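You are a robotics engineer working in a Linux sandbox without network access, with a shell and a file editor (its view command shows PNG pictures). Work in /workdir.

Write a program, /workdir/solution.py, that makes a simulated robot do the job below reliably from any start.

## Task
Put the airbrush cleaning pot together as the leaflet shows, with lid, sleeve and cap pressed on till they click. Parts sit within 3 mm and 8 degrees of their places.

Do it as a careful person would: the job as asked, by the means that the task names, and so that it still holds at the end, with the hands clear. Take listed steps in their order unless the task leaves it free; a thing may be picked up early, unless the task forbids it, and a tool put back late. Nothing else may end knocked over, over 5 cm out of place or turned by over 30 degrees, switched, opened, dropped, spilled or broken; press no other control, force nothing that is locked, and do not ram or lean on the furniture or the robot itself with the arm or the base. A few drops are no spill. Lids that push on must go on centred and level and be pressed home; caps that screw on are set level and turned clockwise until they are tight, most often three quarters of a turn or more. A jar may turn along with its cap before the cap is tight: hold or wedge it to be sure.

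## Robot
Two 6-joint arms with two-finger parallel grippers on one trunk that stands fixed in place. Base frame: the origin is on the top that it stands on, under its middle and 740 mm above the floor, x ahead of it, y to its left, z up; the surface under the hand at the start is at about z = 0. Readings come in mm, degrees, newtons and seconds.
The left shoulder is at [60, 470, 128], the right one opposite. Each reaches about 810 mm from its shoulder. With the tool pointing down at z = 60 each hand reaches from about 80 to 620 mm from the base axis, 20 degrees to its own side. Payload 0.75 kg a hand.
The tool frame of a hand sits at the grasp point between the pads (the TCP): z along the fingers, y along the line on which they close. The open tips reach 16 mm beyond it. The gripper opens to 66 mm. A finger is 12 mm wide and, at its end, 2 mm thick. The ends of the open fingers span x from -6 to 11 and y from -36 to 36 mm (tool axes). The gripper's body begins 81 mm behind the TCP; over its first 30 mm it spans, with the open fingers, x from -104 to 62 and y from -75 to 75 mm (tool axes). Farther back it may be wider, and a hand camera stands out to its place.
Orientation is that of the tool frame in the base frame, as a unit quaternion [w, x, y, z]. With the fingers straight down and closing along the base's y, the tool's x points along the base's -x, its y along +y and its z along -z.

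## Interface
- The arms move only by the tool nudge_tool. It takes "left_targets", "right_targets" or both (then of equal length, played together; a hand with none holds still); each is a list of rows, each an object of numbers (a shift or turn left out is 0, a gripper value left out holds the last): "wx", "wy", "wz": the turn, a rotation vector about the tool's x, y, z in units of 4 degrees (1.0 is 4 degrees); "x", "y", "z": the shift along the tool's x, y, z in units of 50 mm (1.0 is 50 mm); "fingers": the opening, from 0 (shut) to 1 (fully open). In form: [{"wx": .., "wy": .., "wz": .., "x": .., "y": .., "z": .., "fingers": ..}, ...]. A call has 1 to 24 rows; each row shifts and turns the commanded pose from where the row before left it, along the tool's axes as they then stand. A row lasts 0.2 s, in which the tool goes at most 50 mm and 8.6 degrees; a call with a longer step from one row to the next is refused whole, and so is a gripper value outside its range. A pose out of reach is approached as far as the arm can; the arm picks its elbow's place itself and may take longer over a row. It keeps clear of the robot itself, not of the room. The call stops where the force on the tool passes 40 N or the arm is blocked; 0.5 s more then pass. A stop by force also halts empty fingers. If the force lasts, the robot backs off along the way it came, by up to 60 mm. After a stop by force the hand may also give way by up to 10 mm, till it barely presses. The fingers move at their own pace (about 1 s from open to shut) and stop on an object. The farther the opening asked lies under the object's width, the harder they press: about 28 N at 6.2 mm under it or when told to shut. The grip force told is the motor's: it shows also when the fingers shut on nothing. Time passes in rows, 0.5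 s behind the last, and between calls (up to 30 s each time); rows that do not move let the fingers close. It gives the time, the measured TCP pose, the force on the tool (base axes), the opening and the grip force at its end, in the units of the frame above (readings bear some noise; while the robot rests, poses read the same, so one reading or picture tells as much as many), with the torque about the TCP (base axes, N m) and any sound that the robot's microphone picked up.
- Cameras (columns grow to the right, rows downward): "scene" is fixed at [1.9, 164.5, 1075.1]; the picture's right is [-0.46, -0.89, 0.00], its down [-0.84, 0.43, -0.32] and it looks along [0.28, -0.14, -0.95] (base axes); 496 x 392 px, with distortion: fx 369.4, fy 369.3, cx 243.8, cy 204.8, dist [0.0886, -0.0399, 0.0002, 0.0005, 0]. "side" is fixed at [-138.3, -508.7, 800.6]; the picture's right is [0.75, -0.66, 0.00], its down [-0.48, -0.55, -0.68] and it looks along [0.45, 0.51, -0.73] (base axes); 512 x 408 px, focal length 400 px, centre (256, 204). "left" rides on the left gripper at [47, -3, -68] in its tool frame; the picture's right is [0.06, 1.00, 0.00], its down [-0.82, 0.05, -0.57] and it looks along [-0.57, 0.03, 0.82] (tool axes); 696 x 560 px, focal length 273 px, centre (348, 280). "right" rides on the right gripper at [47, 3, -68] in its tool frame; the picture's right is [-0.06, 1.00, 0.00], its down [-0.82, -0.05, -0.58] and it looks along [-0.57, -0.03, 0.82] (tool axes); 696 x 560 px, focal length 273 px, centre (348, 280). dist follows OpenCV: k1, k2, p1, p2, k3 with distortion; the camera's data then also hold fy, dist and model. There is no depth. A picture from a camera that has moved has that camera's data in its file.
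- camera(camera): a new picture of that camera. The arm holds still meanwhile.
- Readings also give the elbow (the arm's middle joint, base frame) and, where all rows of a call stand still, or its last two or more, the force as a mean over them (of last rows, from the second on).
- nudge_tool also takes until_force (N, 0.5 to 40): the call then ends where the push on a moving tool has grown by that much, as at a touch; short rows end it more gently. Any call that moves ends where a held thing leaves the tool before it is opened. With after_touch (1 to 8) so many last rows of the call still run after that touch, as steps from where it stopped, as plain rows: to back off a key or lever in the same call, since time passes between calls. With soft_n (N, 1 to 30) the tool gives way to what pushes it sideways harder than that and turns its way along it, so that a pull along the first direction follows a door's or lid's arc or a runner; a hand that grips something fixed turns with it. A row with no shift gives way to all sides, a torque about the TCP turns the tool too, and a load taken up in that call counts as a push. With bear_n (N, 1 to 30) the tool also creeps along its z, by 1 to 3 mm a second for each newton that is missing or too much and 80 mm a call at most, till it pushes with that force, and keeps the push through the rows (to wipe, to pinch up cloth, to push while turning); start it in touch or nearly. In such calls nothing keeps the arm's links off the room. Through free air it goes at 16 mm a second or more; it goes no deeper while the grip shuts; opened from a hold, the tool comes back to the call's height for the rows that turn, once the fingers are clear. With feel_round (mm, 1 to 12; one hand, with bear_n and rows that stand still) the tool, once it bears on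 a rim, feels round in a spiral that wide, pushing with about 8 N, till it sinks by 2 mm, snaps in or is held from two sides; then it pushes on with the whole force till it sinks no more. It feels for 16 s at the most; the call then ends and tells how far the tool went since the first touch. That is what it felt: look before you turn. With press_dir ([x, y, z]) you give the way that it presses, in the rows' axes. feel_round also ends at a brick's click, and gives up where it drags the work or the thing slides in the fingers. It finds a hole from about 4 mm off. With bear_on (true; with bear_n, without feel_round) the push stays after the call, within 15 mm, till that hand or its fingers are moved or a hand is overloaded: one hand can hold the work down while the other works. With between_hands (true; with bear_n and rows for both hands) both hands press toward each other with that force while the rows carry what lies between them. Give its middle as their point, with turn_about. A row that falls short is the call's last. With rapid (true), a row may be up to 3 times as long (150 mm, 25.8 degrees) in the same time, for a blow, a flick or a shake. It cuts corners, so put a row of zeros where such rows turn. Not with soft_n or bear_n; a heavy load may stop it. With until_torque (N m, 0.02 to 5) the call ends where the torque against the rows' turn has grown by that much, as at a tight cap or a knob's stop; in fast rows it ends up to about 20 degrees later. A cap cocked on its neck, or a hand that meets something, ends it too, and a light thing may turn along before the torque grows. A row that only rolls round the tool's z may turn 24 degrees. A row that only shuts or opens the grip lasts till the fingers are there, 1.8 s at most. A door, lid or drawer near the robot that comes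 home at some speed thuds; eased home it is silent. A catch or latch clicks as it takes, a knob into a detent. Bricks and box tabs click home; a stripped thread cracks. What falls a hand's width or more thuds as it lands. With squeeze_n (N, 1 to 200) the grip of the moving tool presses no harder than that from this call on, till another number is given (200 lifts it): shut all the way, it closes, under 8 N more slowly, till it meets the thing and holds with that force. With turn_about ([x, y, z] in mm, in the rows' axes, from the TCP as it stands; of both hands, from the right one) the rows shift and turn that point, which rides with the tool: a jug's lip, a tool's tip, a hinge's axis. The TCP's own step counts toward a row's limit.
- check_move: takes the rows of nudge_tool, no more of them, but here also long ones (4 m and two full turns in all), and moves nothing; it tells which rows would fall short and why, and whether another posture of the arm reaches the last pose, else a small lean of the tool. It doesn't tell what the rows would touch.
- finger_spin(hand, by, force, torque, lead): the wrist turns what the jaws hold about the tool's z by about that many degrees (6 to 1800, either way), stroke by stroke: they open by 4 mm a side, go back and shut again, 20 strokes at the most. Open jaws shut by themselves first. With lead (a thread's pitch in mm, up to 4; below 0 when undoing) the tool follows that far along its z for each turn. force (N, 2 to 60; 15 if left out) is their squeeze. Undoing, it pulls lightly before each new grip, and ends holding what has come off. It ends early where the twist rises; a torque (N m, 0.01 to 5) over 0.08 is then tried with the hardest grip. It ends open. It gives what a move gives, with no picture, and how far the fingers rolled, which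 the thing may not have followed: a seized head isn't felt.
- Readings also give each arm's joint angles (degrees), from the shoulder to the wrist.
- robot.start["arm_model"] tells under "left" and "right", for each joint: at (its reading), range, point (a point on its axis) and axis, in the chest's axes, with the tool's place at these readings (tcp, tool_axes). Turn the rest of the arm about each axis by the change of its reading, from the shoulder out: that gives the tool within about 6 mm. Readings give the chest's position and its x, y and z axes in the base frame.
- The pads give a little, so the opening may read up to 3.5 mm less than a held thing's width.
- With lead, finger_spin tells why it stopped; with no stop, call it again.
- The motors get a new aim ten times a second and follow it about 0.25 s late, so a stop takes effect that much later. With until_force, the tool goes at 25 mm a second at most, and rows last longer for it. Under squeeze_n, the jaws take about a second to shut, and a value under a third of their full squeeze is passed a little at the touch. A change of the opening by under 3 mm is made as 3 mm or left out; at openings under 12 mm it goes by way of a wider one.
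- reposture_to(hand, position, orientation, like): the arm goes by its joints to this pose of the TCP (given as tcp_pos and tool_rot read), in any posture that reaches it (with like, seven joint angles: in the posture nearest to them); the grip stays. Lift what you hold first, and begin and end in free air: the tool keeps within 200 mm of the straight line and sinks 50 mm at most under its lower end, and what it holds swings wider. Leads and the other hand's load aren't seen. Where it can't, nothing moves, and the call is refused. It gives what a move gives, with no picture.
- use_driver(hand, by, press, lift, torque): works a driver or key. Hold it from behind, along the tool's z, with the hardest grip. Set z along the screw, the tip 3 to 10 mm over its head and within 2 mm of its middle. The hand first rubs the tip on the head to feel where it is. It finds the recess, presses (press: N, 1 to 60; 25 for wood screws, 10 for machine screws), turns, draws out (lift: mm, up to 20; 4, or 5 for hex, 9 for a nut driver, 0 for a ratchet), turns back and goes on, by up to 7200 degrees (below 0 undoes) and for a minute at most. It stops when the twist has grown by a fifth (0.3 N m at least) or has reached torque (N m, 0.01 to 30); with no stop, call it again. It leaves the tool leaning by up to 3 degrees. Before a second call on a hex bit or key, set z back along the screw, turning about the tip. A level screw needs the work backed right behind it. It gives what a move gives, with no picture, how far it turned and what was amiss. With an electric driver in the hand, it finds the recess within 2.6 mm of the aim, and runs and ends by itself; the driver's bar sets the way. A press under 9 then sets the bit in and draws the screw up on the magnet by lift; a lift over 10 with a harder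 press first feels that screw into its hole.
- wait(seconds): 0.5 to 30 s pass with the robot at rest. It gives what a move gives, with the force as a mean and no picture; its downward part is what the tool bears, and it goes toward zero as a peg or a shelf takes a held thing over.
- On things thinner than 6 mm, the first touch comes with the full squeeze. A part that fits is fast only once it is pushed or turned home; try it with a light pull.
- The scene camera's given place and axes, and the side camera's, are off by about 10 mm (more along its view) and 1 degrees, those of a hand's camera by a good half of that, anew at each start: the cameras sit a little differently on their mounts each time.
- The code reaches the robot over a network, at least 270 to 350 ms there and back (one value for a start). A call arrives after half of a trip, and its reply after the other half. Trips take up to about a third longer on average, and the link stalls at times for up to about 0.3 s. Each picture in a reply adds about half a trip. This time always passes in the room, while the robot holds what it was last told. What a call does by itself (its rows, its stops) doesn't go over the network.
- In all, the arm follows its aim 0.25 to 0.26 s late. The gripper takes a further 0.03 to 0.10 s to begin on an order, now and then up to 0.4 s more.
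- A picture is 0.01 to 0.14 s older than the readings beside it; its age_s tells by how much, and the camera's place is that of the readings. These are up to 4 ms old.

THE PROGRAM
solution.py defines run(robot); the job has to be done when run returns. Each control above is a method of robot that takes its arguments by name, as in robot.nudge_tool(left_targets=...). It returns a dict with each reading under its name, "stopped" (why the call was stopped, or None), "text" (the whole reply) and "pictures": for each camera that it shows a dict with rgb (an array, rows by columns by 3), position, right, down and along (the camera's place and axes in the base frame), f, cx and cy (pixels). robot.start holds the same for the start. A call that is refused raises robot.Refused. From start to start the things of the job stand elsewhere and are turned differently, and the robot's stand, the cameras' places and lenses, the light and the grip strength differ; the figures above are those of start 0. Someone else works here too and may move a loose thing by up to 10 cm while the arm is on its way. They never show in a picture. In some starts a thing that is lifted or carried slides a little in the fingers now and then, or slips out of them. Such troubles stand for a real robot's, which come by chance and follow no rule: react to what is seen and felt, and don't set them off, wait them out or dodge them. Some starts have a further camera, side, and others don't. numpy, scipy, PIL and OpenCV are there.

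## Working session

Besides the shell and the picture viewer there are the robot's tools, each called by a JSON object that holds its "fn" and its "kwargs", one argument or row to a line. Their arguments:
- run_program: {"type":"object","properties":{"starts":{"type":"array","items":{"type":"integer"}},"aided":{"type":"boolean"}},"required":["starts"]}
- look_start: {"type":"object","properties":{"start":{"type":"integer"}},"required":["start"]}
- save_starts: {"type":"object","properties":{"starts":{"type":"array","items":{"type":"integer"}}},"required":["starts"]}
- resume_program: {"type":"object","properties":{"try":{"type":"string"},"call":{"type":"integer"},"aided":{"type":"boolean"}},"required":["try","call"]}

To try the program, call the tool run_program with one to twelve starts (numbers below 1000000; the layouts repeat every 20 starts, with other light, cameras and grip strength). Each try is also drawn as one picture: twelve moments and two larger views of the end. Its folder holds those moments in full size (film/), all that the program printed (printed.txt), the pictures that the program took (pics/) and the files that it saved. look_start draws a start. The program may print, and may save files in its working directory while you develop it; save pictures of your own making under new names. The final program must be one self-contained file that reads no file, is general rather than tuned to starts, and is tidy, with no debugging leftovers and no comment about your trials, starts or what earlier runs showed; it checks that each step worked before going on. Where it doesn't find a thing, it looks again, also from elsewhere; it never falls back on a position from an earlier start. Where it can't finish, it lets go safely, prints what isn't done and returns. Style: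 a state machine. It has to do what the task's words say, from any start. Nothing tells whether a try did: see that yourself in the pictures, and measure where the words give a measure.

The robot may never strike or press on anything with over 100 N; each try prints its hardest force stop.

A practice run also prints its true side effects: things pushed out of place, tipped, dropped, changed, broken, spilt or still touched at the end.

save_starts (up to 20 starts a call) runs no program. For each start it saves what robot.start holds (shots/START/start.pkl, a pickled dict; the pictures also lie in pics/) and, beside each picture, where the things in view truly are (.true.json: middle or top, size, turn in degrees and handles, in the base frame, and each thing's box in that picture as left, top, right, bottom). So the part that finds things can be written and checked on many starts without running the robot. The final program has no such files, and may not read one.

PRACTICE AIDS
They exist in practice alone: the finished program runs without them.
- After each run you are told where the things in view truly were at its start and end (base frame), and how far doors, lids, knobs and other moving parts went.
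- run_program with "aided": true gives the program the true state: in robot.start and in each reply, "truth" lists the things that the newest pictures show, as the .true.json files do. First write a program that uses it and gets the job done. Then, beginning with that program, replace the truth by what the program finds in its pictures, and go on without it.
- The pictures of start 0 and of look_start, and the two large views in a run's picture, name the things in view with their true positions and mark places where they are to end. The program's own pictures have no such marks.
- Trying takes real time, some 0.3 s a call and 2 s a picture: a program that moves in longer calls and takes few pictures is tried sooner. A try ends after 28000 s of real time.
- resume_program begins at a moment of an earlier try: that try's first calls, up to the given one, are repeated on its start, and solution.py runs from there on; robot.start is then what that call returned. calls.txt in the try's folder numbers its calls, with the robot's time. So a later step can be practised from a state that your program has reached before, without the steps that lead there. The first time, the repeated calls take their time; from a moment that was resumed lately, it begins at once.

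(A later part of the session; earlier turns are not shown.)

```bash
cd /workdir; cat src/f_parts.py src/h_planning.py
```

```text
# ---------------------------------------------------------------------------- the parts' shapes

class Round:
    """A turned solid, or a hole, from its (radius, height) profile.  Sharp rings show even against the part itself."""

    def __init__(self, profile, x=0.0, hollow=False, sharp=()):
        self.radii, self.heights = np.array(profile, float).T
        self.centre, self.hollow = x * EX, hollow
        rings = []
        for index, (radius, height) in enumerate(profile):
            axes = about(2, np.linspace(0, 360, int(16 + 1.8 * radius), endpoint=False))
            rings.append(np.c_[self.centre + axes[..., 0] * radius + EZ * height, axes[..., 1],
                               np.full(len(axes), index in sharp)])
        self.rings = np.vstack(rings)

    def distance(self, points):
        height = points[..., 2]
        beside = np.hypot(points[..., 0] - self.centre[0], points[..., 1]) - np.interp(height, self.heights, self.radii)
        return np.maximum(beside, np.maximum(self.heights[0] - height, height - self.heights[-1]))

    def edges(self, eye):
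        """Rows of point (3), tangent (3) and sharpness: the rings, and the flanks as the eye sees them."""
        if self.hollow:
            return self.rings
        heights = np.linspace(self.heights[0], self.heights[-1], 4 + int(np.ptp(self.heights) / 3))[1:-1]
        radii = np.interp(heights, self.heights, self.radii)
        spread = np.degrees(np.arccos(np.minimum(radii / (size((eye - self.centre)[:2]) + 1e-6), 1)))
        flanks = [np.c_[self.centre + about(2, heading(eye - self.centre) + way * spread)[..., 0] * radii[:, None]
                        + EZ * heights[:, None], np.tile([0, 0, 1, 0], (len(heights), 1))] for way in (-1, 1)]
        return np.vstack([self.rings] + flanks)


class Block:
    """A box, or a square hole.  If sharp, its top edges show even against the part itself."""

    def __init__(self, half, low, high, x=0.0, y=0.0, hollow=False, sharp=False):
        self.centre, self.half = np.array([x, y, (low + high) / 2]), np.array([*half, (high - low) / 2])
        self.hollow = hollow
        lines = []
        for axis, first, second in itertools.product(range(3), (-1, 1), (-1, 1)):
            for share in np.linspace(-1, 1, 4 + int(self.half[axis] / 1.4))[1:-1]:
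                corner = np.roll([share, first, second], axis)
                lines.append(np.r_[self.centre + corner * self.half, np.eye(3)[axis], sharp and corner[2] == 1])
        self.lines = np.array(lines)

    def distance(self, points):
        beyond = np.abs(points - self.centre) - self.half
        return np.maximum(np.maximum(beyond[..., 0], beyond[..., 1]), beyond[..., 2])

    def edges(self, eye):
        return self.lines


class Part:
    """A part's shape in its own axes: the origin under its middle and z up, as it sits in the finished pot."""

    ALONG_RAY = np.r_[0.6, 1.2, np.arange(2, 60, 1.7)][:, None]

    def __init__(self, name, pieces, tilts, tones, symmetry=0):
        """It can lie at the tilts about its y axis; tones bound its colour; symmetry is its period, 0 if round."""
        self.name, self.pieces, self.tilts, self.symmetry = name, pieces, tilts, symmetry
        self.tones = np.array(tones, np.float32).T
        self.skin = np.vstack([piece.edges(EX * 500)[:, :3] for piece in pieces if not piece.hollow])
        self.height, self.radius = self.skin[:, 2].max(), size(self.skin[:, :2]).max()
        self.middle = EZ * self.height / 2

    def distance(self, points):
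        """About how far points lie outside the part; below zero within it."""
        distance = np.inf
        for piece in self.pieces:
            own = piece.distance(points)
            distance = np.maximum(distance, -own) if piece.hollow else np.minimum(distance, own)
        return distance

    def likeness(self, view):
        """How well each pixel's colour suits the part, from 0 to 1."""
        low, high = self.tones
        return np.clip(np.minimum(view.tones - low, high - view.tones) / (0.05, 0.1, 0.15) + 0.5, 0, 1).prod(2, np.float32)

    def lying(self, place, yaw, tilt):
        """Its pose when it rests on a level top with its middle over this place."""
        tipped = about(1, tilt)
        rise = -((self.skin - self.middle) @ tipped[2]).min()
        return pose(place + EZ * rise, about(2, yaw) @ tipped) @ pose(-self.middle)

    def outline(self, eye):
        """Points and tangents of the edges that show from the eye."""
        edges = np.vstack([piece.edges(eye) for piece in self.pieces])
        rays = unit(eye - edges[:, :3])[:, None]
        hidden = self.distance(edges[:, None, :3] + self.ALONG_RAY * rays).min(1) < -0.08
        backed = self.distance(edges[:, None, :3] - self.ALONG_RAY * rays).min(1) < -0.02
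        edges = edges[~hidden & ((edges[:, 6] > 0) | ~backed)]
        return edges[:, :3], edges[:, 3:6]


class Squashed(Part):
    """A soft part as the fingers flatten it, to a share of its width along its y axis."""

    def __init__(self, part, share):
        vars(self).update(vars(part))
        self.whole, self.scale = part, np.array([1, share, 1])

    def distance(self, points):
        return self.whole.distance(points / self.scale)

    def outline(self, eye):
        return [values * self.scale for values in self.whole.outline(eye / self.scale)]


class Hand:
    """A gripper's shape, for what it hides from the other arm's camera."""

    BODY = [Block((26, 76), -100, -74, -5), Block((42, 25), -138, -92, -71), Block((36, 32), -260, -100),
            Block((12, 12), -111, -58, 50)]

    def __init__(self, opening):
        self.opening = opening

    def distance(self, points):
        fingers = np.maximum(finger_distance(points, self.opening), -100 - points[..., 2])
        return np.min([fingers] + [block.distance(points) for block in self.BODY], 0)


LID_TOP, COLLAR_TOP, SOCKET_TOP, SOCKET_X, HOLE_X = 14.0, 25.0, 28.0, -32.0, 31.5
JAR = Part("jar", [Round([(44, 0), (44, 90)])], (0,), [(-0.17, -0.045), (0.0, 0.27), (-0.45, 0.15)])
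LID = Part("lid", [Round([(48.4, 0), (48.4, 12.5), (46.9, LID_TOP)]),
                   Round([(15.4, LID_TOP - 1), (15.4, 23.8), (14.2, COLLAR_TOP)]),
                   Block((7.5, 7.5), LID_TOP - 1, SOCKET_TOP, SOCKET_X, sharp=True),
                   Round([(12.7, LID_TOP), (12.7, COLLAR_TOP)], hollow=True, sharp=[1]),
                   Block((4.7, 4.7), LID_TOP, SOCKET_TOP, SOCKET_X, hollow=True, sharp=True),
                   Round([(6.9, 10), (6.9, LID_TOP)], HOLE_X, hollow=True, sharp=[1])],
           (0,), [(-0.3, 0.0), (0.15, 0.55), (-9, -0.45)], 360)
SLEEVE = Part("sleeve", [Round([(5.4, 0), (6.65, 1.5), (6.65, 9.5)]),
                         Round([(9.4, 9), (9.4, 26.2), (8.6, 27)], sharp=[0])],
              (0, 90, 180), [(0.5, 9), (-9, 9), (-9, 0)])
REST = Part("rest", [Block((4.35, 4.4), 0, 15), Block((5.7, 5.75), 14.2, 53), Block((5.75, 12.55), 52, 56.3),
                     Block((5.7, 2.1), 55, 71.5, y=10.45), Block((5.7, 2.1), 55, 71.5, y=-10.45)],
            (90,), [(-0.36, -0.13), (0.2, 0.6), (-1.2, 0.2)], 180)
FELT = Part("felt", [Round([(11.3, 0), (12.1, 0.8), (12.1, 19.2), (11.3, 20)])],
            (0, 90), [(-0.28, -0.06), (0.1, 0.42), (0.0, 9)])
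CAP = Part("cap", [Round([(19.35, 0), (19.35, 22.5), (17.9, 24)])], (0, 90), [(-9, -0.33), (0.5, 9), (-9, 9)])


# ---------------------------------------------------------------------------- planning

def hand_points(rig, opening):
    """Points on the hand in tool axes, and the room that each one needs round it."""
    cuts = finger_cuts(opening)
    fingers = np.concatenate([np.linspace(cuts[:, index], cuts[:, index + 1], count, endpoint=False)
                              for index, count in enumerate((7, 2, 2, 2))])
    fingers = np.concatenate([fingers, (fingers[..., :2, :] + fingers[..., 2:, :]) / 2], -2).reshape(-1, 3)
    camera = rig.mount()[:3, 3]
    boxes = [((-30, 20, 4), (-76, 76, 11), (-100, -74, 2)),
             ((-112, -30, 5), (-25, 25, 4), (-138, -92, 2)),
             ((camera[0] - 9, camera[0] + 9, 2), (camera[1] - 9, camera[1] + 9, 2), (camera[2] - 16, camera[2] + 2, 2)),
             ((20, 62, 3), (-12, 12, 2), (-111, -84, 2)),
             ((-35, 35, 2), (-30, 30, 2), (-225, -115, 5))]
    points = np.vstack([fingers] + [list(itertools.product(*(np.linspace(*span) for span in box))) for box in boxes])
    return points, 1.2 + 0.055 * (FINGERTIPS[2] - points[:, 2])


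def strain(chain, joints):
    """How awkward postures are: near a joint's end, stretched out, or with the wrist straight."""
    margin = np.minimum(joints - chain.low, chain.high - joints).min(-1)
    bend, wrist = joints[..., 2] - chain.crook, joints[..., 4]
    cost = (np.maximum(60 - bend, 0) / 18) ** 2 + (np.maximum(36 - wrist, 0) / 11) ** 2
    cost += (np.maximum(25 - margin, 0) / 12) ** 2 + (joints[..., 3] / 90) ** 2 + (joints[..., 5] / 200) ** 2
    return np.where((margin > 6) & (bend > 22) & (wrist > 14) & (np.abs(joints[..., 3]) < 135), cost, np.inf)


class Room:
    """All that the arms have to keep clear of."""

    MARGIN = 18.0
    PEG, PEG_PLACE = Round([(6, 0), (6, 11)]), np.array([-69, -130, 0])

    def __init__(self, board, arms):
        self.board, self.arms, self.places = board, arms, {}

    def other(self, arm):
        return self.arms[1 - self.arms.index(arm)]

    def others(self, *without):
        """The opaque parts, with their poses."""
        return [(part, place) for part, place in self.places.items() if part not in without + (JAR,)]

    def move_pot(self, lid, joined):
        """Gives the lid a new pose, and takes along what is joined to it."""
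        change = lid @ inverse(self.places[LID])
        for part in {JAR, *joined}:
            self.places[part] = change @ self.places[part]
        self.places[LID] = lid

    def distance(self, points, arm, without=()):
        """About how far points are from the top, the leaflet, the trunk, the parts and the other arm."""
        distance = np.min([points[:, 2] - BOARD_Z * (self.board.beyond(points) < 10),
                           self.PEG.distance(apply(inverse(self.board.frame), points) - self.PEG_PLACE),
                           self.board.before_leaflet(points),
                           np.hypot(points[:, 0], points[:, 1]) - 80], 0)
        for part, place in self.places.items():
            if part not in without:
                near = np.abs(points - apply(place, part.middle)).max(1) < part.radius + part.height / 2 + 40
                distance[near] = np.minimum(distance[near], part.distance(apply(inverse(place), points[near])))
        other = self.other(arm)
        if other in without:
            return distance
        elbow, wrist, tool = other.chain.links(other.joints)
        balls = [(apply(tool, EZ * -15), 55), (apply(tool, np.array([-15, 0, -100])), 115)]
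        for centre, radius in balls + [(centre, 65) for centre in np.linspace(wrist, elbow, 4)]:
            distance = np.minimum(distance, size(points - centre) - radius)
        return distance

    def clearance(self, arm, joints, opening, without=(), load=None):
        """The room to spare in each of these postures; load is a part with its pose in the hand."""
        points, room = hand_points(arm.rig, opening)
        if load:
            carried = apply(load[1], load[0].skin[::3])
            points, room = np.vstack([points, carried]), np.r_[room, np.full(len(carried), 6.0)]
        elbow, wrist, _ = arm.chain.links(joints, arm.rig.values[:13])
        points = np.concatenate([apply(arm.rig.tool(joints), points), np.linspace(wrist, elbow, 6, axis=1)], 1)
        distance = self.distance(points.reshape(-1, 3), arm, without).reshape(points.shape[:2])
        return (distance - np.r_[room, np.full(6, 50)]).min(1)

    def costs(self, arm, tools, opening, without=()):
        """How ill each pose suits the arm; infinite if it is out of reach or touches something."""
        joints = arm.rig.joints(tools)
        costs = strain(arm.chain, joints)
        corners = apply(tools, hand_points(arm.rig, opening)[0][::9])
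        costs[corners[..., 2].min(-1) < 1] = np.inf
        open_ = np.isfinite(costs)
        if open_.any():
            spare = self.clearance(arm, joints[open_], opening, without)
            costs[open_] += np.where(spare > 0, 1.5 / (1 + spare), np.inf)
        return costs

    def route(self, arm, target, load=None):
        """Joint readings that lead to a pose: straight if the way is free, else up, across and down."""
        rig, start = arm.rig, arm.tool
        best, best_spare = None, -np.inf
        for aside, rise in itertools.product((0, 50 * arm.way), (-np.inf, -40, 0, 25, 50, 80, 120)):
            level = max(start[2, 3], target[2, 3]) + rise
            up, down = (rig.joints(shifted(end, np.linspace(0, (0, aside, max(level - end[2, 3], 0)), 9)))
                        for end in (start, target))
            across = self.level_way(rig, up[-1], down[-1])
            rising, crossing, sinking = (self.clearance(arm, leg, arm.opening, load=load) for leg in (up, across, down))
            wanted = np.full(len(across), self.MARGIN)
            for end, spare in ((start, rising[0]), (target, sinking[0])):
                away = np.array([np.dot(gap(tool, end), (1, 2)) for tool in rig.tool(across)])
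                wanted = np.minimum(wanted, min(spare, self.MARGIN) + 0.15 * away)
            spare = min((crossing - wanted).min(), *(leg.min() - min(leg[0], 2) for leg in (rising, sinking)))
            if spare > best_spare:
                best, best_spare = [*up[4::4], *across[::4], *down[::-4]], spare
            if spare > -1:
                break
        if best_spare < -12:
            raise Trouble(f"the {arm.side} arm has no free way")
        return [joints for joints, before in zip(best, [arm.joints] * 2 + best) if np.abs(joints - before).max() > 0.01]

    @staticmethod
    def level_way(rig, first, last):
        """Postures from one to another, by the joints, but without the sag that this gives the hand."""
        tools = rig.tool(np.linspace(first, last, 9))
        length = sum(max(np.array(gap(*pair)) / (33, 6.4)) for pair in zip(tools, tools[1:]))
        joints = np.linspace(first, last, 4 * int(length + 1) + 1)
        tools = rig.tool(joints)
        sag = np.maximum(np.linspace(tools[0, 2, 3], tools[-1, 2, 3], len(joints)) - tools[:, 2, 3], 0)
        joints[:, :3] = rig.joints(shifted(tools, sag[:, None] * EZ))[:, :3]
        return joints

    def viewpoint(self, arms, point, distance, lean=0.0, unlike=(), through=()):
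        """An arm and a pose from which its camera shows a point well, from another side than the given views."""
        azimuths, leans = np.meshgrid(np.arange(0, 360, 15), np.arange(-30, 60, 10))
        aimed = pose(point, hand_axes(azimuths.ravel(), leans.ravel()))
        options = []
        for arm, farther in itertools.product(arms, (0, 40, 90, 150)):
            tools = aimed @ pose((-8, 0, 68 - distance - farther))
            eyes = (tools @ arm.rig.mount())[:, :3, 3]
            costs = self.costs(arm, tools, OPEN + 24) + ((leans.ravel() - lean) / 20) ** 2 + farther / 30
            costs += np.abs(arm.rig.joints(tools) - arm.joints).max(1) / 150
            for view in unlike:
                costs += 5 * (unit(eyes - point) @ unit(view.camera[:3, 3] - point)) ** 2
            lines = np.linspace(point, eyes, 25, axis=1)[:, 4:]
            other = self.other(arm)
            for part, place in [*self.places.items(), (Hand(other.opening), other.tool)]:
                costs += 6 * (part.distance(apply(inverse(place), lines)).min(1) < 4) * (part not in through)
            options.append((costs.min(), arm, tools[costs.argmin()]))
        cost, arm, tool = min(options, key=lambda option: option[0])
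        if np.isinf(cost):
            raise Trouble("no arm can look there")
        return arm, tool

    def free_spots(self, part):
        """Up to three places on the board, well apart, with the most room round them for a part."""
        spots = apply(self.board.frame, level_grid((0, 0), self.board.HALF - part.radius - 25, 15, 0).reshape(-1, 3))
        taken = [(apply(self.board.frame, self.PEG_PLACE), 6)]
        taken += [(apply(place, other.middle), max(other.radius, other.height / 2))
                  for other, place in self.places.items() if other is not part]
        room = np.min([size((spots - middle)[:, :2]) - radius for middle, radius in taken], 0).clip(0, 110)
        worth = np.where(room > part.radius + 25, room - size(spots[:, :2] - (290, 0)) / 6, -np.inf)
        chosen = []
        while len(chosen) < 3 and np.isfinite(worth.max()):
            chosen.append(spots[worth.argmax()])
            worth[size(spots - chosen[-1]) < 130] = -np.inf
        return chosen

    def press_pose(self, part, top, opening):
        """An arm, a pose in which it presses on a point of a part, and the point of its tool that does so."""
        azimuths = heading(self.places[part][:3, 0]) + np.arange(0, 360, 180 if part is REST else 10)
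        azimuths, leans = (grid.ravel() for grid in np.meshgrid(azimuths, (0, 8, -8, 15, -15, 22, -22, 30)))
        tips = FINGERTIPS + 4 * np.sign(leans)[:, None] * EX
        tools = pose(top, hand_axes(azimuths, leans)) @ pose(-tips)
        options = []
        for arm in self.arms:
            costs = self.costs(arm, tools, opening, (part, JAR, LID, *self.arms))
            costs += self.costs(arm, shifted(tools, EZ * 35), OPEN, self.arms)
            costs += (leans / 10) ** 2 + np.abs(arm.rig.joints(tools) - arm.joints).max(1) / 100
            options.append((costs.min(), arm, tools[costs.argmin()], tips[costs.argmin()]))
        cost, *choice = min(options, key=lambda option: option[0])
        if np.isinf(cost):
            raise Trouble(f"no arm can press on the {part.name}")
        return choice


@dataclass
class Handling:
    """How a part is held, and how it goes into its seat."""

    base: Part          # what it is fitted to
    seat: tuple         # where it comes to sit, in the base's axes
    entry: float        # how far above that it meets the seat's rim
    clear: float        # from how far above that on it is free of everything
    grip: float         # the height on its axis at which the fingers take it
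    width: float        # its width there
    opening: float      # the fingers' opening on the way to it and from it
    squeeze: float      # the force of the grip, N
    stops: tuple        # the tilts at which it may be laid down on the way
    press: tuple        # the height at which it is pressed home, and the fingers' opening for that
    soft: bool = False  # whether the grip flattens it
    clicks: bool = False

    def grasp(self, azimuth, lean, depth):
        """The tool's pose in the part's axes, with the fingertips that far past the axis."""
        return pose(EZ * self.grip, hand_axes(azimuth, lean)) @ pose(np.multiply.outer(depth, EZ) - FINGERTIPS)


STEPS = {LID: Handling(JAR, (0, 0, 80), 10, 10, 20.2, 30.8, 44, 28, (0,), (LID_TOP, 0), clicks=True),
         SLEEVE: Handling(LID, (HOLE_X, 0, LID_TOP - 9), 9, 9, 18, 18.8, 32, 16, (90,), (27, 12), True, True),
         REST: Handling(LID, (SOCKET_X, 0, LID_TOP), 14, 14, 26, 11.4, 28, 28, (90,), (71.5, 19)),
         FELT: Handling(LID, (0, 0, LID_TOP), 11, 11, 18, 24.2, 34, 10, (0,), (20, 8), soft=True),
         CAP: Handling(LID, (0, 0, LID_TOP), 11, 20, 14, 38.7, 51, 24, (0, 90), (24, 0), clicks=True)}


class Plan:
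    """The arm that takes a part from one pose to another, with its grasp and the tool's pose at the goal."""

    LEANS = np.array([0, 10, 20, 28, 35, 42, 48, 54, 60, 66, -12, -25, -50, -58])
    DEPTHS = np.array([5, 2.5, 0.5, -1.5])

    def __init__(self, room, part, place, goals, extra=0.0, shunned=()):
        """Goals are poses of the part that would all do, each at its extra cost."""
        step, self.cost, self.origin, self.aside = STEPS[part], np.inf, place, False
        azimuths = np.arange(0, 360, 180 if part is REST else 10)
        for arm, (index, lean) in itertools.product(room.arms, enumerate(self.LEANS)):
            for depth in self.DEPTHS:
                grasps = step.grasp(azimuths, lean, depth)
                picks = place @ grasps
                costs = (picks[:, 2, 1] / 0.12) ** 2 + (lean / 28) ** 2 + (5 - depth) / 3
                costs += (lean < 0) * (12 if part is REST else 2)
                costs[(picks[:, 2, 2] > -0.6) | (costs > self.cost)] = np.inf
                for side, tool in shunned:
                    costs += 3 * (side == arm.side) * (size(turn_of(picks[:, :3, :3] @ tool[:3, :3].T)) < 25)
                useful = np.flatnonzero(np.isfinite(costs))
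                if not len(useful):
                    break
                costs = costs[useful] + room.costs(arm, picks[useful], step.opening, room.arms)
                before = self.cost
                for grasp, cost in self.choices(part, grasps[useful], costs):
                    total = cost + extra + np.max([room.costs(arm, goals @ grasp, opening, (part, *room.arms))
                                                   for opening in (step.width + 1, step.opening)], 0)
                    if total.min() < self.cost:
                        self.cost, self.arm, self.grasp, self.goal = total.min(), arm, grasp, goals[total.argmin()]
                if self.cost < before:
                    break

    @staticmethod
    def choices(part, grasps, costs):
        """The grasps worth trying at the goal: for a round part one is as good there as another."""
        order = np.argsort(costs)[:12 if part.symmetry else 1]
        return [(grasps[index], costs[index]) for index in order if np.isfinite(costs[index])]

    def turn_back(self):
        """Makes the place that the part was taken from its goal."""
        self.goal, self.aside = self.origin, True


def make_plan(room, part, seats, shunned):
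    """A plan that takes the part to its seat or, if no grasp does, to a place on the board from which one does."""
    origin = room.places[part]
    plan = Plan(room, part, origin, seats, shunned=shunned)
    if plan.cost < 16:
        return plan
    stops, onward = [], []
    for spot, tilt in itertools.product(room.free_spots(part), STEPS[part].stops):
        for yaw in range(0, 360, 30) if tilt or part.symmetry else [0]:
            room.places[part] = stop = part.lying(spot, yaw, tilt)
            cost = Plan(room, part, stop, seats).cost
            if np.isfinite(cost):
                spins = [0] if part.symmetry else np.arange(0, 360, 10)
                stops += list(stop @ pose(axes=about(2, spins)))
                onward += [cost + 4] * len(spins)
    room.places[part] = origin
    if stops:
        relay = Plan(room, part, origin, np.array(stops), np.array(onward), shunned)
        relay.aside = True
        plan = relay if relay.cost < plan.cost + 4 else plan
    if np.isinf(plan.cost):
        raise Trouble(f"no grasp takes the {part.name} to its place")
    return plan
```

```bash
cd /workdir; cat src/g_finding.py; cat my/devtools.py my/build.py my/ed.py my/lg.sh my/lv.py
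```

```text
# ---------------------------------------------------------------------------- finding the parts

STANDING = (6, 6, 0.6, 0.4, 0.4, 10)
ANY_WAY = (4, 4, 4, 8, 8, 8)


def overhead(views, images, places):
    """Mean of the views' images at places in the room, and the weight of the views that show each place."""
    total, weights = 0, 1e-6
    for view, image in zip(views, images):
        local = apply(inverse(view.camera), places)
        weight = sample(view.clear(), view.lens.pixels(local)) * (local[..., 2] > 30) / (1 + (size(local) / 300) ** 4)
        total, weights = total + weight * sample(image, view.lens.pixels(local)), weights + weight
    return (total / weights).astype(np.float32), weights


def level_grid(middle, reach, step, height):
    xs, ys = (np.arange(-half, half + 0.01, step) + at for at, half in zip(middle, np.broadcast_to(reach, 2)))
    return np.stack(np.broadcast_arrays(xs[:, None], ys, height), -1)


class Board:
    """The work board, found as the largest patch of wood in front of the robot."""

    HALF = np.array([145, 340])

    def __init__(self, views):
        places = level_grid((340, 0), (300, 480), 3, BOARD_Z)
        wood = overhead(views, [view.wood() for view in views], places)[0] > 0.25
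        wood = cv2.morphologyEx(wood.astype(np.uint8), cv2.MORPH_OPEN, np.ones((5, 5), np.uint8))
        count, labels, stats, _ = cv2.connectedComponentsWithStats(wood)
        if count < 2 or stats[1:, cv2.CC_STAT_AREA].max() < 7000:
            raise Trouble("the work board was not found")
        patch = places[labels == 1 + stats[1:, cv2.CC_STAT_AREA].argmax()]
        middle, _, angle = cv2.minAreaRect(patch[:, :2].astype(np.float32))
        self.middle = np.r_[middle, BOARD_Z]
        self.frame = pose(self.middle, about(2, (angle + 45) % 90 - 45))

    def beyond(self, points):
        """How far points lie beyond the board's edge, seen from above."""
        return (np.abs(apply(inverse(self.frame), points)[..., :2]) - self.HALF).max(-1)

    def before_leaflet(self, points):
        """About how far points lie in front of the leaflet, which leans back behind the board."""
        return 166 + 0.2 * points[..., 2] - (points - self.middle) @ self.frame[:3, 0]

    def under(self, point):
        """The point of the board or the table that lies under this one."""
        return np.r_[point[:2], BOARD_Z * (self.beyond(point) < 0)]


def edge_image(part, view):
    """The channels in which the part's edges show: glass only takes the warmth out of what lies behind it."""
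    image = blur(view.rgb.astype(np.float32), 0.6)
    return np.dstack([2.5 * (image[..., 0] - image[..., 2]), image[..., 0]]) if part is JAR else image


def seen_outline(part, place, view, others):
    points, tangents = part.outline(apply(inverse(place), view.camera[:3, 3]))
    shown = view.shows(apply(place, points), others)
    return points[shown], tangents[shown]


def nudged(place, change, pivot):
    """The pose shifted, and turned about a point that is given in its own axes."""
    centre = apply(place, pivot)
    return pose(centre + change[..., :3], turn(change[..., 3:])) @ pose(-centre) @ place


def fit(part, place, views, spread, others=(), base=np.eye(4), reach=8):
    """Lays the part's outline on the edges in the views.  Returns its pose and the share of the outline found.

    The pose, and the spread that it may be off by, are given in the axes of base.
    """
    images = [edge_image(part, view) for view in views]
    change, found = np.zeros(6), np.zeros(0)
    for span in (reach, reach, reach * 0.6, 3, 2, 2):
        tries = nudged(place, change + np.vstack([np.zeros(6), np.eye(6) * 0.01]), part.middle)
        slopes, misses, weights = [], [], []
        for view, image in zip(views, images):
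            points, tangents = seen_outline(part, base @ tries[0], view, others)
            frames = inverse(view.camera) @ base @ tries
            pixels, normals = outline_pixels(view.lens, frames[0], points, tangents)
            steps = np.arange(-span - 0.75, span + 0.8, 0.25)
            profile = sample(image, pixels[:, None] + steps[:, None] * normals[:, None])
            contrast = size(profile[:, 6:] - profile[:, :-6]) / (size(profile.mean(1, keepdims=True)) + 30)
            offsets, strength = peak(np.minimum(contrast, 0.1 + contrast / 2) / (1 + (steps[3:-3] / span) ** 2 / 2), steps[3:-3])
            slopes.append(np.sum((view.lens.pixels(apply(frames[1:], points)) - pixels) * normals, 2).T / 0.01)
            misses.append(offsets)
            weights.append(np.clip(strength / 0.06 - 0.35, 0, 1))
        misses, weights = np.concatenate(misses), np.concatenate(weights)
        change += robust_step(np.vstack(slopes), misses, weights, span / 5, 1.5 / np.array(spread), -change)
        found = (np.abs(misses) < 1.0) * weights
    return nudged(place, change, part.middle), found.sum() / max(len(found), 24)


class Matcher:
    """Scores many poses of a part at once, by the edges of its colour that its outline would lie on."""

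    def __init__(self, part, views, others=()):
        self.part, self.views, self.others, self.tensors = part, views, others, []
        for view in views:
            image = blur(np.dstack([view.tones * np.float32((2, 2, 0.6)), part.likeness(view)]), 1.0)
            dx, dy = (cv2.Sobel(image, -1, *order) / 8 for order in ((1, 0), (0, 1)))
            self.tensors.append(blur(np.dstack([(dx * dx).sum(2), 2 * (dx * dy).sum(2), (dy * dy).sum(2)]), 1.0))

    def scores(self, place, shifts):
        total, count = np.zeros(len(shifts)), 0
        for view, tensor in zip(self.views, self.tensors):
            points, tangents = seen_outline(self.part, place, view, self.others)
            points, tangents = (values[::1 + len(points) // 110] for values in (points, tangents))
            x, y = outline_pixels(view.lens, inverse(view.camera) @ place, points, tangents)[1].T
            entries = sample(tensor, view.pixels(apply(place, points) + shifts[:, None]))
            across = np.sum(entries * np.c_[x * x, x * y, y * y], 2)
            strength = np.sqrt(np.maximum(1.5 * across - 0.5 * (entries[..., 0] + entries[..., 2]), 0))
            total, count = total + (strength / (strength + 0.05)).sum(1), count + len(points)
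        return total / max(count, 30)

    def best(self, places, shifts):
        """The best few of the poses, each with its best shift."""
        scores = np.array([self.scores(place, shifts) for place in places])
        return [shifted(places[index], shifts[scores[index].argmax()]) for index in np.argsort(-scores.max(1))]


def colour_match(part, place, views, others=()):
    """How well the colour suits the part where it would be seen."""
    inner = apply(place, part.skin + (part.middle - part.skin) * 0.25)
    inner = inner[part.distance(apply(inverse(place), inner)) < 0]
    values = np.concatenate([sample(part.likeness(view), view.pixels(inner[view.shows(inner, others)])) for view in views])
    return values.sum() / max(len(values), 10)


def plausible(part, share, colour):
    """Whether a fit shows the part.  Glass takes its colour from what lies behind it, so its outline may do."""
    return share > 0.55 and colour > 0.3 or part is JAR and share > 0.7


def suspects(part, views, board, near, reach, rise):
    """The places within reach of a point where the views show most of the part's colour."""
    width = min(part.radius, part.height / 2 + 20) if part is not REST else 14
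    places = level_grid(near, reach, 2.5, 0.0)
    places[..., 2] = BOARD_Z + rise + min(width, part.height) * 0.6
    likeness, weights = overhead(views, [part.likeness(view) for view in views], places)
    likeness *= np.minimum(weights / 0.2, 1)
    score = (blur(likeness, width / 4.5) - blur(likeness, width / 1.5)) * np.where(board.beyond(places) < -8, 1, 0.4)
    score *= board.before_leaflet(places) > 0
    tops = (score == cv2.dilate(score, np.ones((11, 11), np.uint8))) & (score > 0.04)
    return [board.under(place) + EZ * rise for place in places[tops][np.argsort(-score[tops])[:3]]]


def best_views(views, point, count):
    """The views that show a point from nearest by."""
    around = point + np.vstack([np.eye(3), -np.eye(3)]) * 14
    worth = [view.shows(around).mean() ** 2 / size(view.camera[:3, 3] - point) for view in views]
    return [views[index] for index in np.argsort(worth)[::-1][:count] if worth[index] > 0]


def search(part, views, board, near, reach, others=(), rise=0.0):
    """The pose of a part that lies within reach of a point, so high over the board, or None."""
    best, best_worth = None, 0.0
    for spot in suspects(part, views, board, near, reach, rise):
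        close = best_views(views, spot + EZ * part.height / 3, 3)
        if not close:
            continue
        matcher = Matcher(part, close, others)
        places = [part.lying(spot, yaw, tilt) for tilt in part.tilts
                  for yaw in (range(0, 360, 10) if tilt == 90 or part.symmetry else [0])]
        shifts = level_grid((0, 0), 8 + part.radius / 3, 1.5 + part.radius / 60, 0.0).reshape(-1, 3)
        for place in matcher.best(places, shifts)[:3]:
            place, share = fit(part, place, close, STANDING, others, reach=5)
            colour = colour_match(part, place, close, others)
            if share > 0.5: log("     search",part.name,spot,place[:3,3],round(heading(place[:3,2] if abs(place[2,2])<.5 else place[:3,0])),round(place[2,2]),round(share,2),round(colour,2))  # DEV
            if plausible(part, share, colour) and share + colour / 4 > best_worth:
                best, best_worth = place, share + colour / 4
        if best_worth > 0.85:
            break
    return best




# ---- development tools
import traceback, pickle, os, time, io, sys, glob
np.set_printoptions(precision=2, suppress=True, linewidth=200)
DEVS=dict(n=0,ims=[],truth={},f=None,t=0,views=[])
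def log(*a):
    if DEVS['f'] is None: DEVS['f']=open('log.txt','w')
    print(*[round(float(x),2) if isinstance(x,(float,np.floating)) else x for x in a],file=DEVS['f'],flush=True)
def called(control,args,reply):
    DEVS['n']+=1; DEVS['t']=reply.get('time',DEVS['t'])
    for t in reply.get('truth') or []: DEVS['truth'][t['name']]=t
    extra=[l for l in reply['text'].splitlines() if not l.startswith(('time','left_','right_','chest','stopped in','stops so far')) and 'joints allow a turn' not in l]
    if control!='camera' and (extra or reply['stopped']): log('      call',DEVS['n'],{k:v for k,v in args.items() if 'targets' not in k and k!='press_dir'},reply['stopped'],extra)
def deviation(T): return np.r_[T[:3,3],turn_of(T[:3,:3])]
def describe(a,T):
    q=a.rig.joints(T); return 'lean%3.0f bend%3.0f q4%5.0f q5%4.0f q6%5.0f |'%(np.degrees(np.arccos(min(1,-T[2,2]))),q[2]-11,q[3],q[4],q[5])
def truth(job):
    T=DEVS['truth']; j=np.array(T['glass jar']['centre']) if 'glass jar' in T else 0
    log('   TRUTH',*[f"{n.split()[-1]} {(np.array(T[n]['centre'])-j).tolist()} y{T[n]['yaw']} t{T[n]['tilt']};" for n in ('pot lid','rubber inlet sleeve','forked rest','felt filter','filter cap') if n in T and abs(np.array(T[n]['centre'])-j)[:2].max()<60],'jar',j)
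def show(tag,part,place,views,others,*info,held=False,n=300):
    log('  ',len(DEVS['ims']),tag,part.name,*info)
    v=views[0]; P=v.tool@place if held else place
    px=v.pixels(apply(P,seen_outline(part,P,v,others)[0])); al=v.pixels(apply(P,part.skin))
    lo=np.clip(al.min(0),0,540)-25; sc=n/max((np.minimum(al.max(0),[696,560])+25-lo).max(),50); A=np.c_[np.eye(2)*sc,-lo*sc]
    im=cv2.warpAffine((255*(v.rgb/255)**.6).astype(np.uint8),A,(n,n),flags=cv2.INTER_CUBIC)
    for p in (px-lo)*sc: cv2.circle(im,tuple(int(x) for x in np.round(p)),1,(0,255,0),-1)
    im=np.ascontiguousarray(im[::-1,::-1]); cv2.putText(im,f"{len(DEVS['ims'])} {tag}",(3,14),0,.5,(255,0,255),2)
    DEVS['ims'].append(im); cv2.imwrite('o%03d.jpg'%(len(DEVS['ims'])-1),im[...,::-1])
    devdump(dict(tag=tag,part=part,place=place,views=views,others=others,held=held),'v%03d.pkl'%(len(DEVS['ims'])-1))
class DevPickler(pickle.Pickler):
    def persistent_id(s,o):
        if isinstance(o,type) and globals().get(o.__name__) is o: return o.__name__
        if type(o) is Part: return o.name.upper()
        if o is DEVS.get('robot',s): return 'robot'
    def reducer_override(s,o):
        if isinstance(o,View): return (object.__new__,(View,),{k:v for k,v in vars(o).items() if k!='tones'})
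        return NotImplemented
class DevUnpickler(pickle.Unpickler):
    def persistent_load(s,k): return DEVS.get('robot') if k=='robot' else globals()[k]
def devdump(o,f):
    with open(f,'wb') as h: DevPickler(h).dump(o)
def devload(f): return DevUnpickler(open(f,'rb')).load()
def checkpoint(job,state):
    log('==',state.__name__,job.part and job.part.name,'call',DEVS['n'],'t',DEVS['t'])
    r=job.link.reply; job.link.reply={k:v for k,v in r.items() if k not in ('pictures',)}
    devdump((job,state.__name__),'k%d.pkl'%DEVS['n']); job.link.reply=r
def resumed(robot):
    DEVS['robot']=robot
    for t in robot.start.get('truth') or []: DEVS['truth'][t['name']]=t
    if not RESUME or robot.start.get('time',1)==0:
        job=Job(robot); return job,job.survey
    job,name=devload('/workdir/runs/%s/k%d.pkl'%RESUME); DEVS['n']=RESUME[1]
    return job,getattr(job,name)
def run(robot):
    job,state=resumed(robot)
    job.work(state)
"""build.py [final] | [TRY CALL] : concatenates src into solution.py"""
import sys,glob,re,os
os.chdir('/workdir')
s=''.join(open(f).read() for f in sorted(glob.glob('src/*.py')))
if sys.argv[1:2]==['final']:
    s=''.join(l for l in s.splitlines(True) if not l.rstrip().endswith('# DEV'))
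else:
    r=(sys.argv[1],int(sys.argv[2])) if len(sys.argv)>2 else None
    k=s.index('def run(robot)')
    s=s+open('my/devtools.py').read()+'RESUME=%r\n'%(r,)
    if os.path.exists('my/patch.py'): s+=open('my/patch.py').read()
open('solution.py','w').write(s); compile(s,'solution.py','exec')
H='src/h_planning.py'; J='src/i_job.py'; A='src/e_arm.py'; G='src/g_finding.py'; F='src/f_parts.py'; C='src/c_camera.py'; D='src/d_calibration.py'
def sub(f,a,b):
    s=open(f).read(); assert s.count(a)==1,(f,s.count(a),a); open(f,'w').write(s.replace(a,b))
def span(f,a,b,new):
    s=open(f).read(); assert s.count(a)==1,(f,a); i=s.index(a); j=s.index(b,i+1) if b else len(s); open(f,'w').write(s[:i]+new+s[j:])
cat /workdir/runs/$1/log.txt | sed 's/np.float64//g' | sh /workdir/my/r1.sh ${2:-170} 2>/dev/null
exec(open('/workdir/my/ld.py').read())
def loadrun(d):
    L=pickle.load(open(d+'/log.pkl','rb')); st=L['start']; rigs={}
    for r in L['rigs']:
        g=Rig(st,r['side']); g.finger_mount=r['finger_mount']; g.values=r['values']; rigs[r['side']]=g
    V=[]
    for n,side,rgb,told,jit,op in L['views']:
        p=dict(st['pictures'][side]); p.update(rgb=rgb,position=told[:3,3],right=told[:3,0],down=told[:3,1],along=told[:3,2])
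        v=View(p,rigs[side],op); v.jitter=jit; v.name=n; V.append(v)
    return L,rigs,V
def tile(ims,w):
    h=max(i.shape[0] for i in ims); ww=max(i.shape[1] for i in ims)
    ims=[np.pad(i,((0,h-i.shape[0]),(0,ww-i.shape[1]),(0,0))) for i in ims]
    ims+= [np.zeros_like(ims[0])]*((-len(ims))%w)
    return np.vstack([np.hstack(ims[i:i+w]) for i in range(0,len(ims),w)])
def save(n,im): cv2.imwrite('/workdir/pics/'+n+'.png',np.ascontiguousarray(im[...,::-1]))
def rect(v,F,half,z=0,sc=8,gam=.55,grid=10):
    n=int(2*half*sc); g=(np.arange(n)+.5)/sc-half
    P=np.stack([*np.meshgrid(g,-g),np.full((n,n),z)],-1)
    im=sample(v.rgb,v.pixels(apply(F,P.reshape(-1,3))).reshape(n,n,2))
    im=(255*(im/255.)**gam).astype(np.uint8)
    for a in np.arange(-(half//grid)*grid,half,grid):
        for b in np.arange(-(half//grid)*grid,half,grid):
            cv2.drawMarker(im,(int((a+half)*sc),int((half-b)*sc)),(0,255,0) if a or b else (255,0,0),cv2.MARKER_CROSS,5)
    return im
def crop(v,c,half,n=420,gam=.8):
    cam=v.camera; d=unit(c-cam[:3,3]); x=unit(np.cross(d,EZ)); y=np.cross(x,d)
    return rect(v,pose(c,np.c_[x,y,-d]),half,0,n/2/half,gam,1000)
NAMES={'glass jar':JAR,'pot lid':LID,'rubber inlet sleeve':SLEEVE,'forked rest':REST,'felt filter':FELT,'filter cap':CAP}
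def log(*a): print(*a)
def overlay(v,part,place,others=(),n=330,held=False):
    if held: place=v.tool@place
    pts=seen_outline(part,place,v,others)[0]; px=v.pixels(apply(place,pts)); al=v.pixels(apply(place,part.skin))
    lo=np.maximum(al.min(0),0)-14; sc=n/(np.minimum(al.max(0),[696,560])+14-lo).max(); A=np.c_[np.eye(2)*sc,-lo*sc]
    im=cv2.warpAffine((255*(v.rgb/255)**.6).astype(np.uint8),A,(n,n),flags=cv2.INTER_CUBIC)
    for p in (px-lo)*sc: cv2.circle(im,tuple(np.round(p).astype(int)),1,(0,255,0),-1)
    return im[::-1,::-1]
```

```bash
cd /workdir; cat runs/028_start6/log.txt | cut -c1-260; cat my/pk.py
```

```text
   0 lid lid [np.float64(0.95)] [ 0.01  0.16 -0.01 -0.04 -0.08  0.03]
   1 side lid 0.97 [-0.19 -0.01 -0.32 -0.09 -0.16 -0.02]
   2 held rest [np.float64(0.95)] [-0.02 -0.38  0.38 -0.59 -0.33  0.03] 11.1 22.3
   3 held rest [np.float64(0.95)] [-0.02 -0.38  0.38 -0.59 -0.33  0.03] 11.1 22.3
   4 lid lid [np.float64(0.95)] [-0.05  0.05  0.06 -0.03 -0.12  0.04]
   5 side lid 0.92 [-0.15  0.28 -0.54 -0.04 -0.14 -0.01]
   6 held rest [np.float64(0.96)] [-0.03 -0.35  0.42 -0.58 -0.25  0.04] 11.1 22.6
   7 held rest [np.float64(0.96)] [-0.03 -0.35  0.42 -0.58 -0.25  0.04] 11.1 22.6
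CONTACT [ 1.   -0.12 14.37 -0.08 -0.29  0.05] [ 1.18 -0.08 14.35 -0.04 -0.11  0.03]
peck (0, 0) 20 [-0.44 -0.92 14.53] [-0.43 -0.8  14.47] [-0.38 -0.73 14.44] end [ 1.18 -0.08 14.35 -0.04 -0.11  0.03] [ 5.5 -6.4  8.7]
   8 lid lid [np.float64(0.97)] [ 0.1   0.08 -0.18  0.01  0.09 -0.1 ]
   9 side lid 1.0 [-0.26  0.27 -0.33 -0.05 -0.16  0.  ]
   10 held rest [np.float64(0.97)] [-0.13 -0.4   0.35 -0.63 -0.24  0.04] 11.1 22.6
   11 held rest [np.float64(0.97)] [-0.13 -0.4   0.35 -0.63 -0.24  0.04] 11.1 22.6
   12 lid lid [np.float64(0.97)] [ 0.27 -0.11  0.02 -0.07 -0.12  0.17]
   13 side lid 0.96 [ 0.09  0.54 -0.51 -0.01 -0.12 -0.03]
   14 held rest [np.float64(0.94)] [ 0.03 -0.41  0.43 -0.63 -0.26  0.05] 11.1 22.5
   15 held rest [np.float64(0.94)] [ 0.03 -0.41  0.43 -0.63 -0.26  0.05] 11.1 22.5
CONTACT [ 0.25  1.45 14.52  0.19 -0.21  0.27] [ 0.42  1.79 14.52  0.25 -0.12  0.12]
peck (0, 0) 14 [ 0.89 -1.37 22.16] [ 0.34 -1.11 19.93] end [ 0.42  1.79 14.52  0.25 -0.12  0.12] [ 3.3 -2.5  5.1]
   16 lid lid [np.float64(0.96)] [ 0.29  0.29  0.03  0.03 -0.06 -0.19]
   17 side lid 1.0 [-0.01  0.25 -0.72 -0.01 -0.09  0.02]
   18 held rest [np.float64(0.94)] [ 0.15 -0.41  0.46 -0.63 -0.32  0.06] 11.1 22.4
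   19 held rest [np.float64(0.94)] [ 0.15 -0.41  0.46 -0.63 -0.32  0.06] 11.1 22.4
   20 lid lid [np.float64(0.98)] [ 0.14  0.13 -0.17  0.03  0.04 -0.02]
   21 side lid 0.96 [-0.19  0.12 -0.6  -0.08 -0.14 -0.06]
   22 held rest [np.float64(0.92)] [ 0.04 -0.38  0.45 -0.6  -0.37  0.07] 11.1 22.2
   23 held rest [np.float64(0.92)] [ 0.04 -0.38  0.45 -0.6  -0.37  0.07] 11.1 22.2
CONTACT [ 0.17 -0.37 14.29  0.05 -0.08 -0.28] [-0.05 -0.46 14.36  0.03 -0.17 -0.27]
peck (0, 0) 31 [-0.29  0.03 14.54] [-0.28  0.03 14.34] [-0.44 -0.16 14.38] end [-0.05 -0.46 14.36  0.03 -0.17 -0.27] [-0.7 -0.3  3.8]
   24 lid lid [np.float64(0.97)] [-0.01 -0.11 -0.18 -0.05 -0.    0.02]
   25 side lid 1.0 [-0.04  0.29 -0.37 -0.04 -0.15 -0.03]
   26 held rest [np.float64(0.91)] [-0.24 -0.52  0.35 -0.58 -0.44  0.05] 11.1 22.2
   27 held rest [np.float64(0.91)] [-0.24 -0.52  0.35 -0.58 -0.44  0.05] 11.1 22.2
   28 lid lid [np.float64(0.95)] [ 0.73  0.29  0.14  0.01 -0.03 -0.18]
   29 side lid 0.92 [-0.16  0.18 -0.67 -0.05 -0.16 -0.02]
   30 held rest [np.float64(0.95)] [-0.04 -0.38  0.39 -0.6  -0.19  0.05] 11.1 22.3
   31 held rest [np.float64(0.95)] [-0.04 -0.38  0.39 -0.6  -0.19  0.05] 11.1 22.3
CONTACT [ 0.94  0.22 14.64  0.03 -0.19  0.02] [ 0.51 -0.01 14.46 -0.01  0.08  0.2 ]
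peck (0, 0) 23 [-1.22  0.47 23.61] [-1.28  0.53 23.5 ] end [ 0.51 -0.01 14.46 -0.01  0.08  0.2 ] [ 2.  -2.8  6. ]
   32 lid lid [np.float64(0.98)] [-0.02 -0.03 -0.27  0.    0.09 -0.02]
   33 side lid 1.0 [-0.32  0.22 -0.27 -0.05 -0.19 -0.01]
   34 held rest [np.float64(0.96)] [-0.24 -0.41  0.52 -0.59  0.02  0.06] 11.1 22.7
   35 held rest [np.float64(0.96)] [-0.24 -0.41  0.52 -0.59  0.02  0.06] 11.1 22.7
   36 lid lid [np.float64(0.96)] [ 0.65  1.05  0.02  0.01 -0.14 -1.05]
   37 side lid 0.97 [ 0.    0.08 -0.54 -0.03 -0.12  0.05]
   38 held rest [np.float64(0.94)] [ 0.07 -0.34  0.59 -0.58 -0.1   0.08] 11.1 22.5
   39 held rest [np.float64(0.94)] [ 0.07 -0.34  0.59 -0.58 -0.1   0.08] 11.1 22.5
CONTACT [ 0.14  0.83 14.31 -0.06 -0.29 -0.04] [ 0.01 -0.74 14.31 -0.05 -0.29  1.02]
peck (0, 0) 31 [-0.87 -0.33 14.74] [-1.12  0.31 14.13] [-0.96  0.26 14.11] end [ 0.01 -0.74 14.31 -0.05 -0.29  1.02] [ 0.7 -0.1  6.7]
"""pk.py PART GLOB : first-contact places of all pecks"""
exec(open('my/lv.py').read())
import glob,re
name=sys.argv[1]; rim=STEPS[globals()[name.upper()]].entry
im=np.full((800,800,3),255,np.uint8)
for v in np.arange(-2,2.1,.5):
    c=(150,)*3 if v==0 else (225,)*3; p=int(400+v*180); cv2.line(im,(p,0),(p,800),c); cv2.line(im,(0,p),(800,p),c)
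for run in sorted(r for g in sys.argv[2:] for r in glob.glob('runs/'+g)):
    L=open(run+'/log.txt').read().splitlines(); ts=sorted(int(f.split('/t')[-1][:-4]) for f in glob.glob(run+'/t*.pkl')); out=[]
    for i,l in enumerate(L):
        if l.startswith('== insert '+name):
            k=int(l.split()[4]); pk=[m for m in L[i+1:i+9] if m.startswith('peck')]
            if not pk: continue
            off=np.array(eval(re.search(r'\(.*?\)',pk[0]).group()))
            T=np.array(devload(run+'/t%d.pkl'%min(t for t in ts if t>k))['trace']); T[:,:2]+=off
            job,_=devload(run+'/k%d.pkl'%k)
            n=np.argmax(T[:,2]<rim+.6)
            if n==0: continue
            low=T[n:,2].min(); p=T[n,:2]
            nxt=[m for m in L[i+1:] if m.startswith('==')][0]; ok='release' in nxt
            out.append('%s %.1f,%.1f:%.1f%s'%(job.plan.arm.side[0],*p,low,'*' if ok else ''))
            c=(0,160,0) if ok else (0,0,255) if low<rim-.2 else (255,0,0)
            P=(int(400+p[0]*180),int(400-p[1]*180)); cv2.circle(im,P,5,c,-1); cv2.putText(im,run.split('start')[1],(P[0]+6,P[1]+4),0,.4,c)
    print(run[5:],*out,sep=' | ')
save('g1',im)
```

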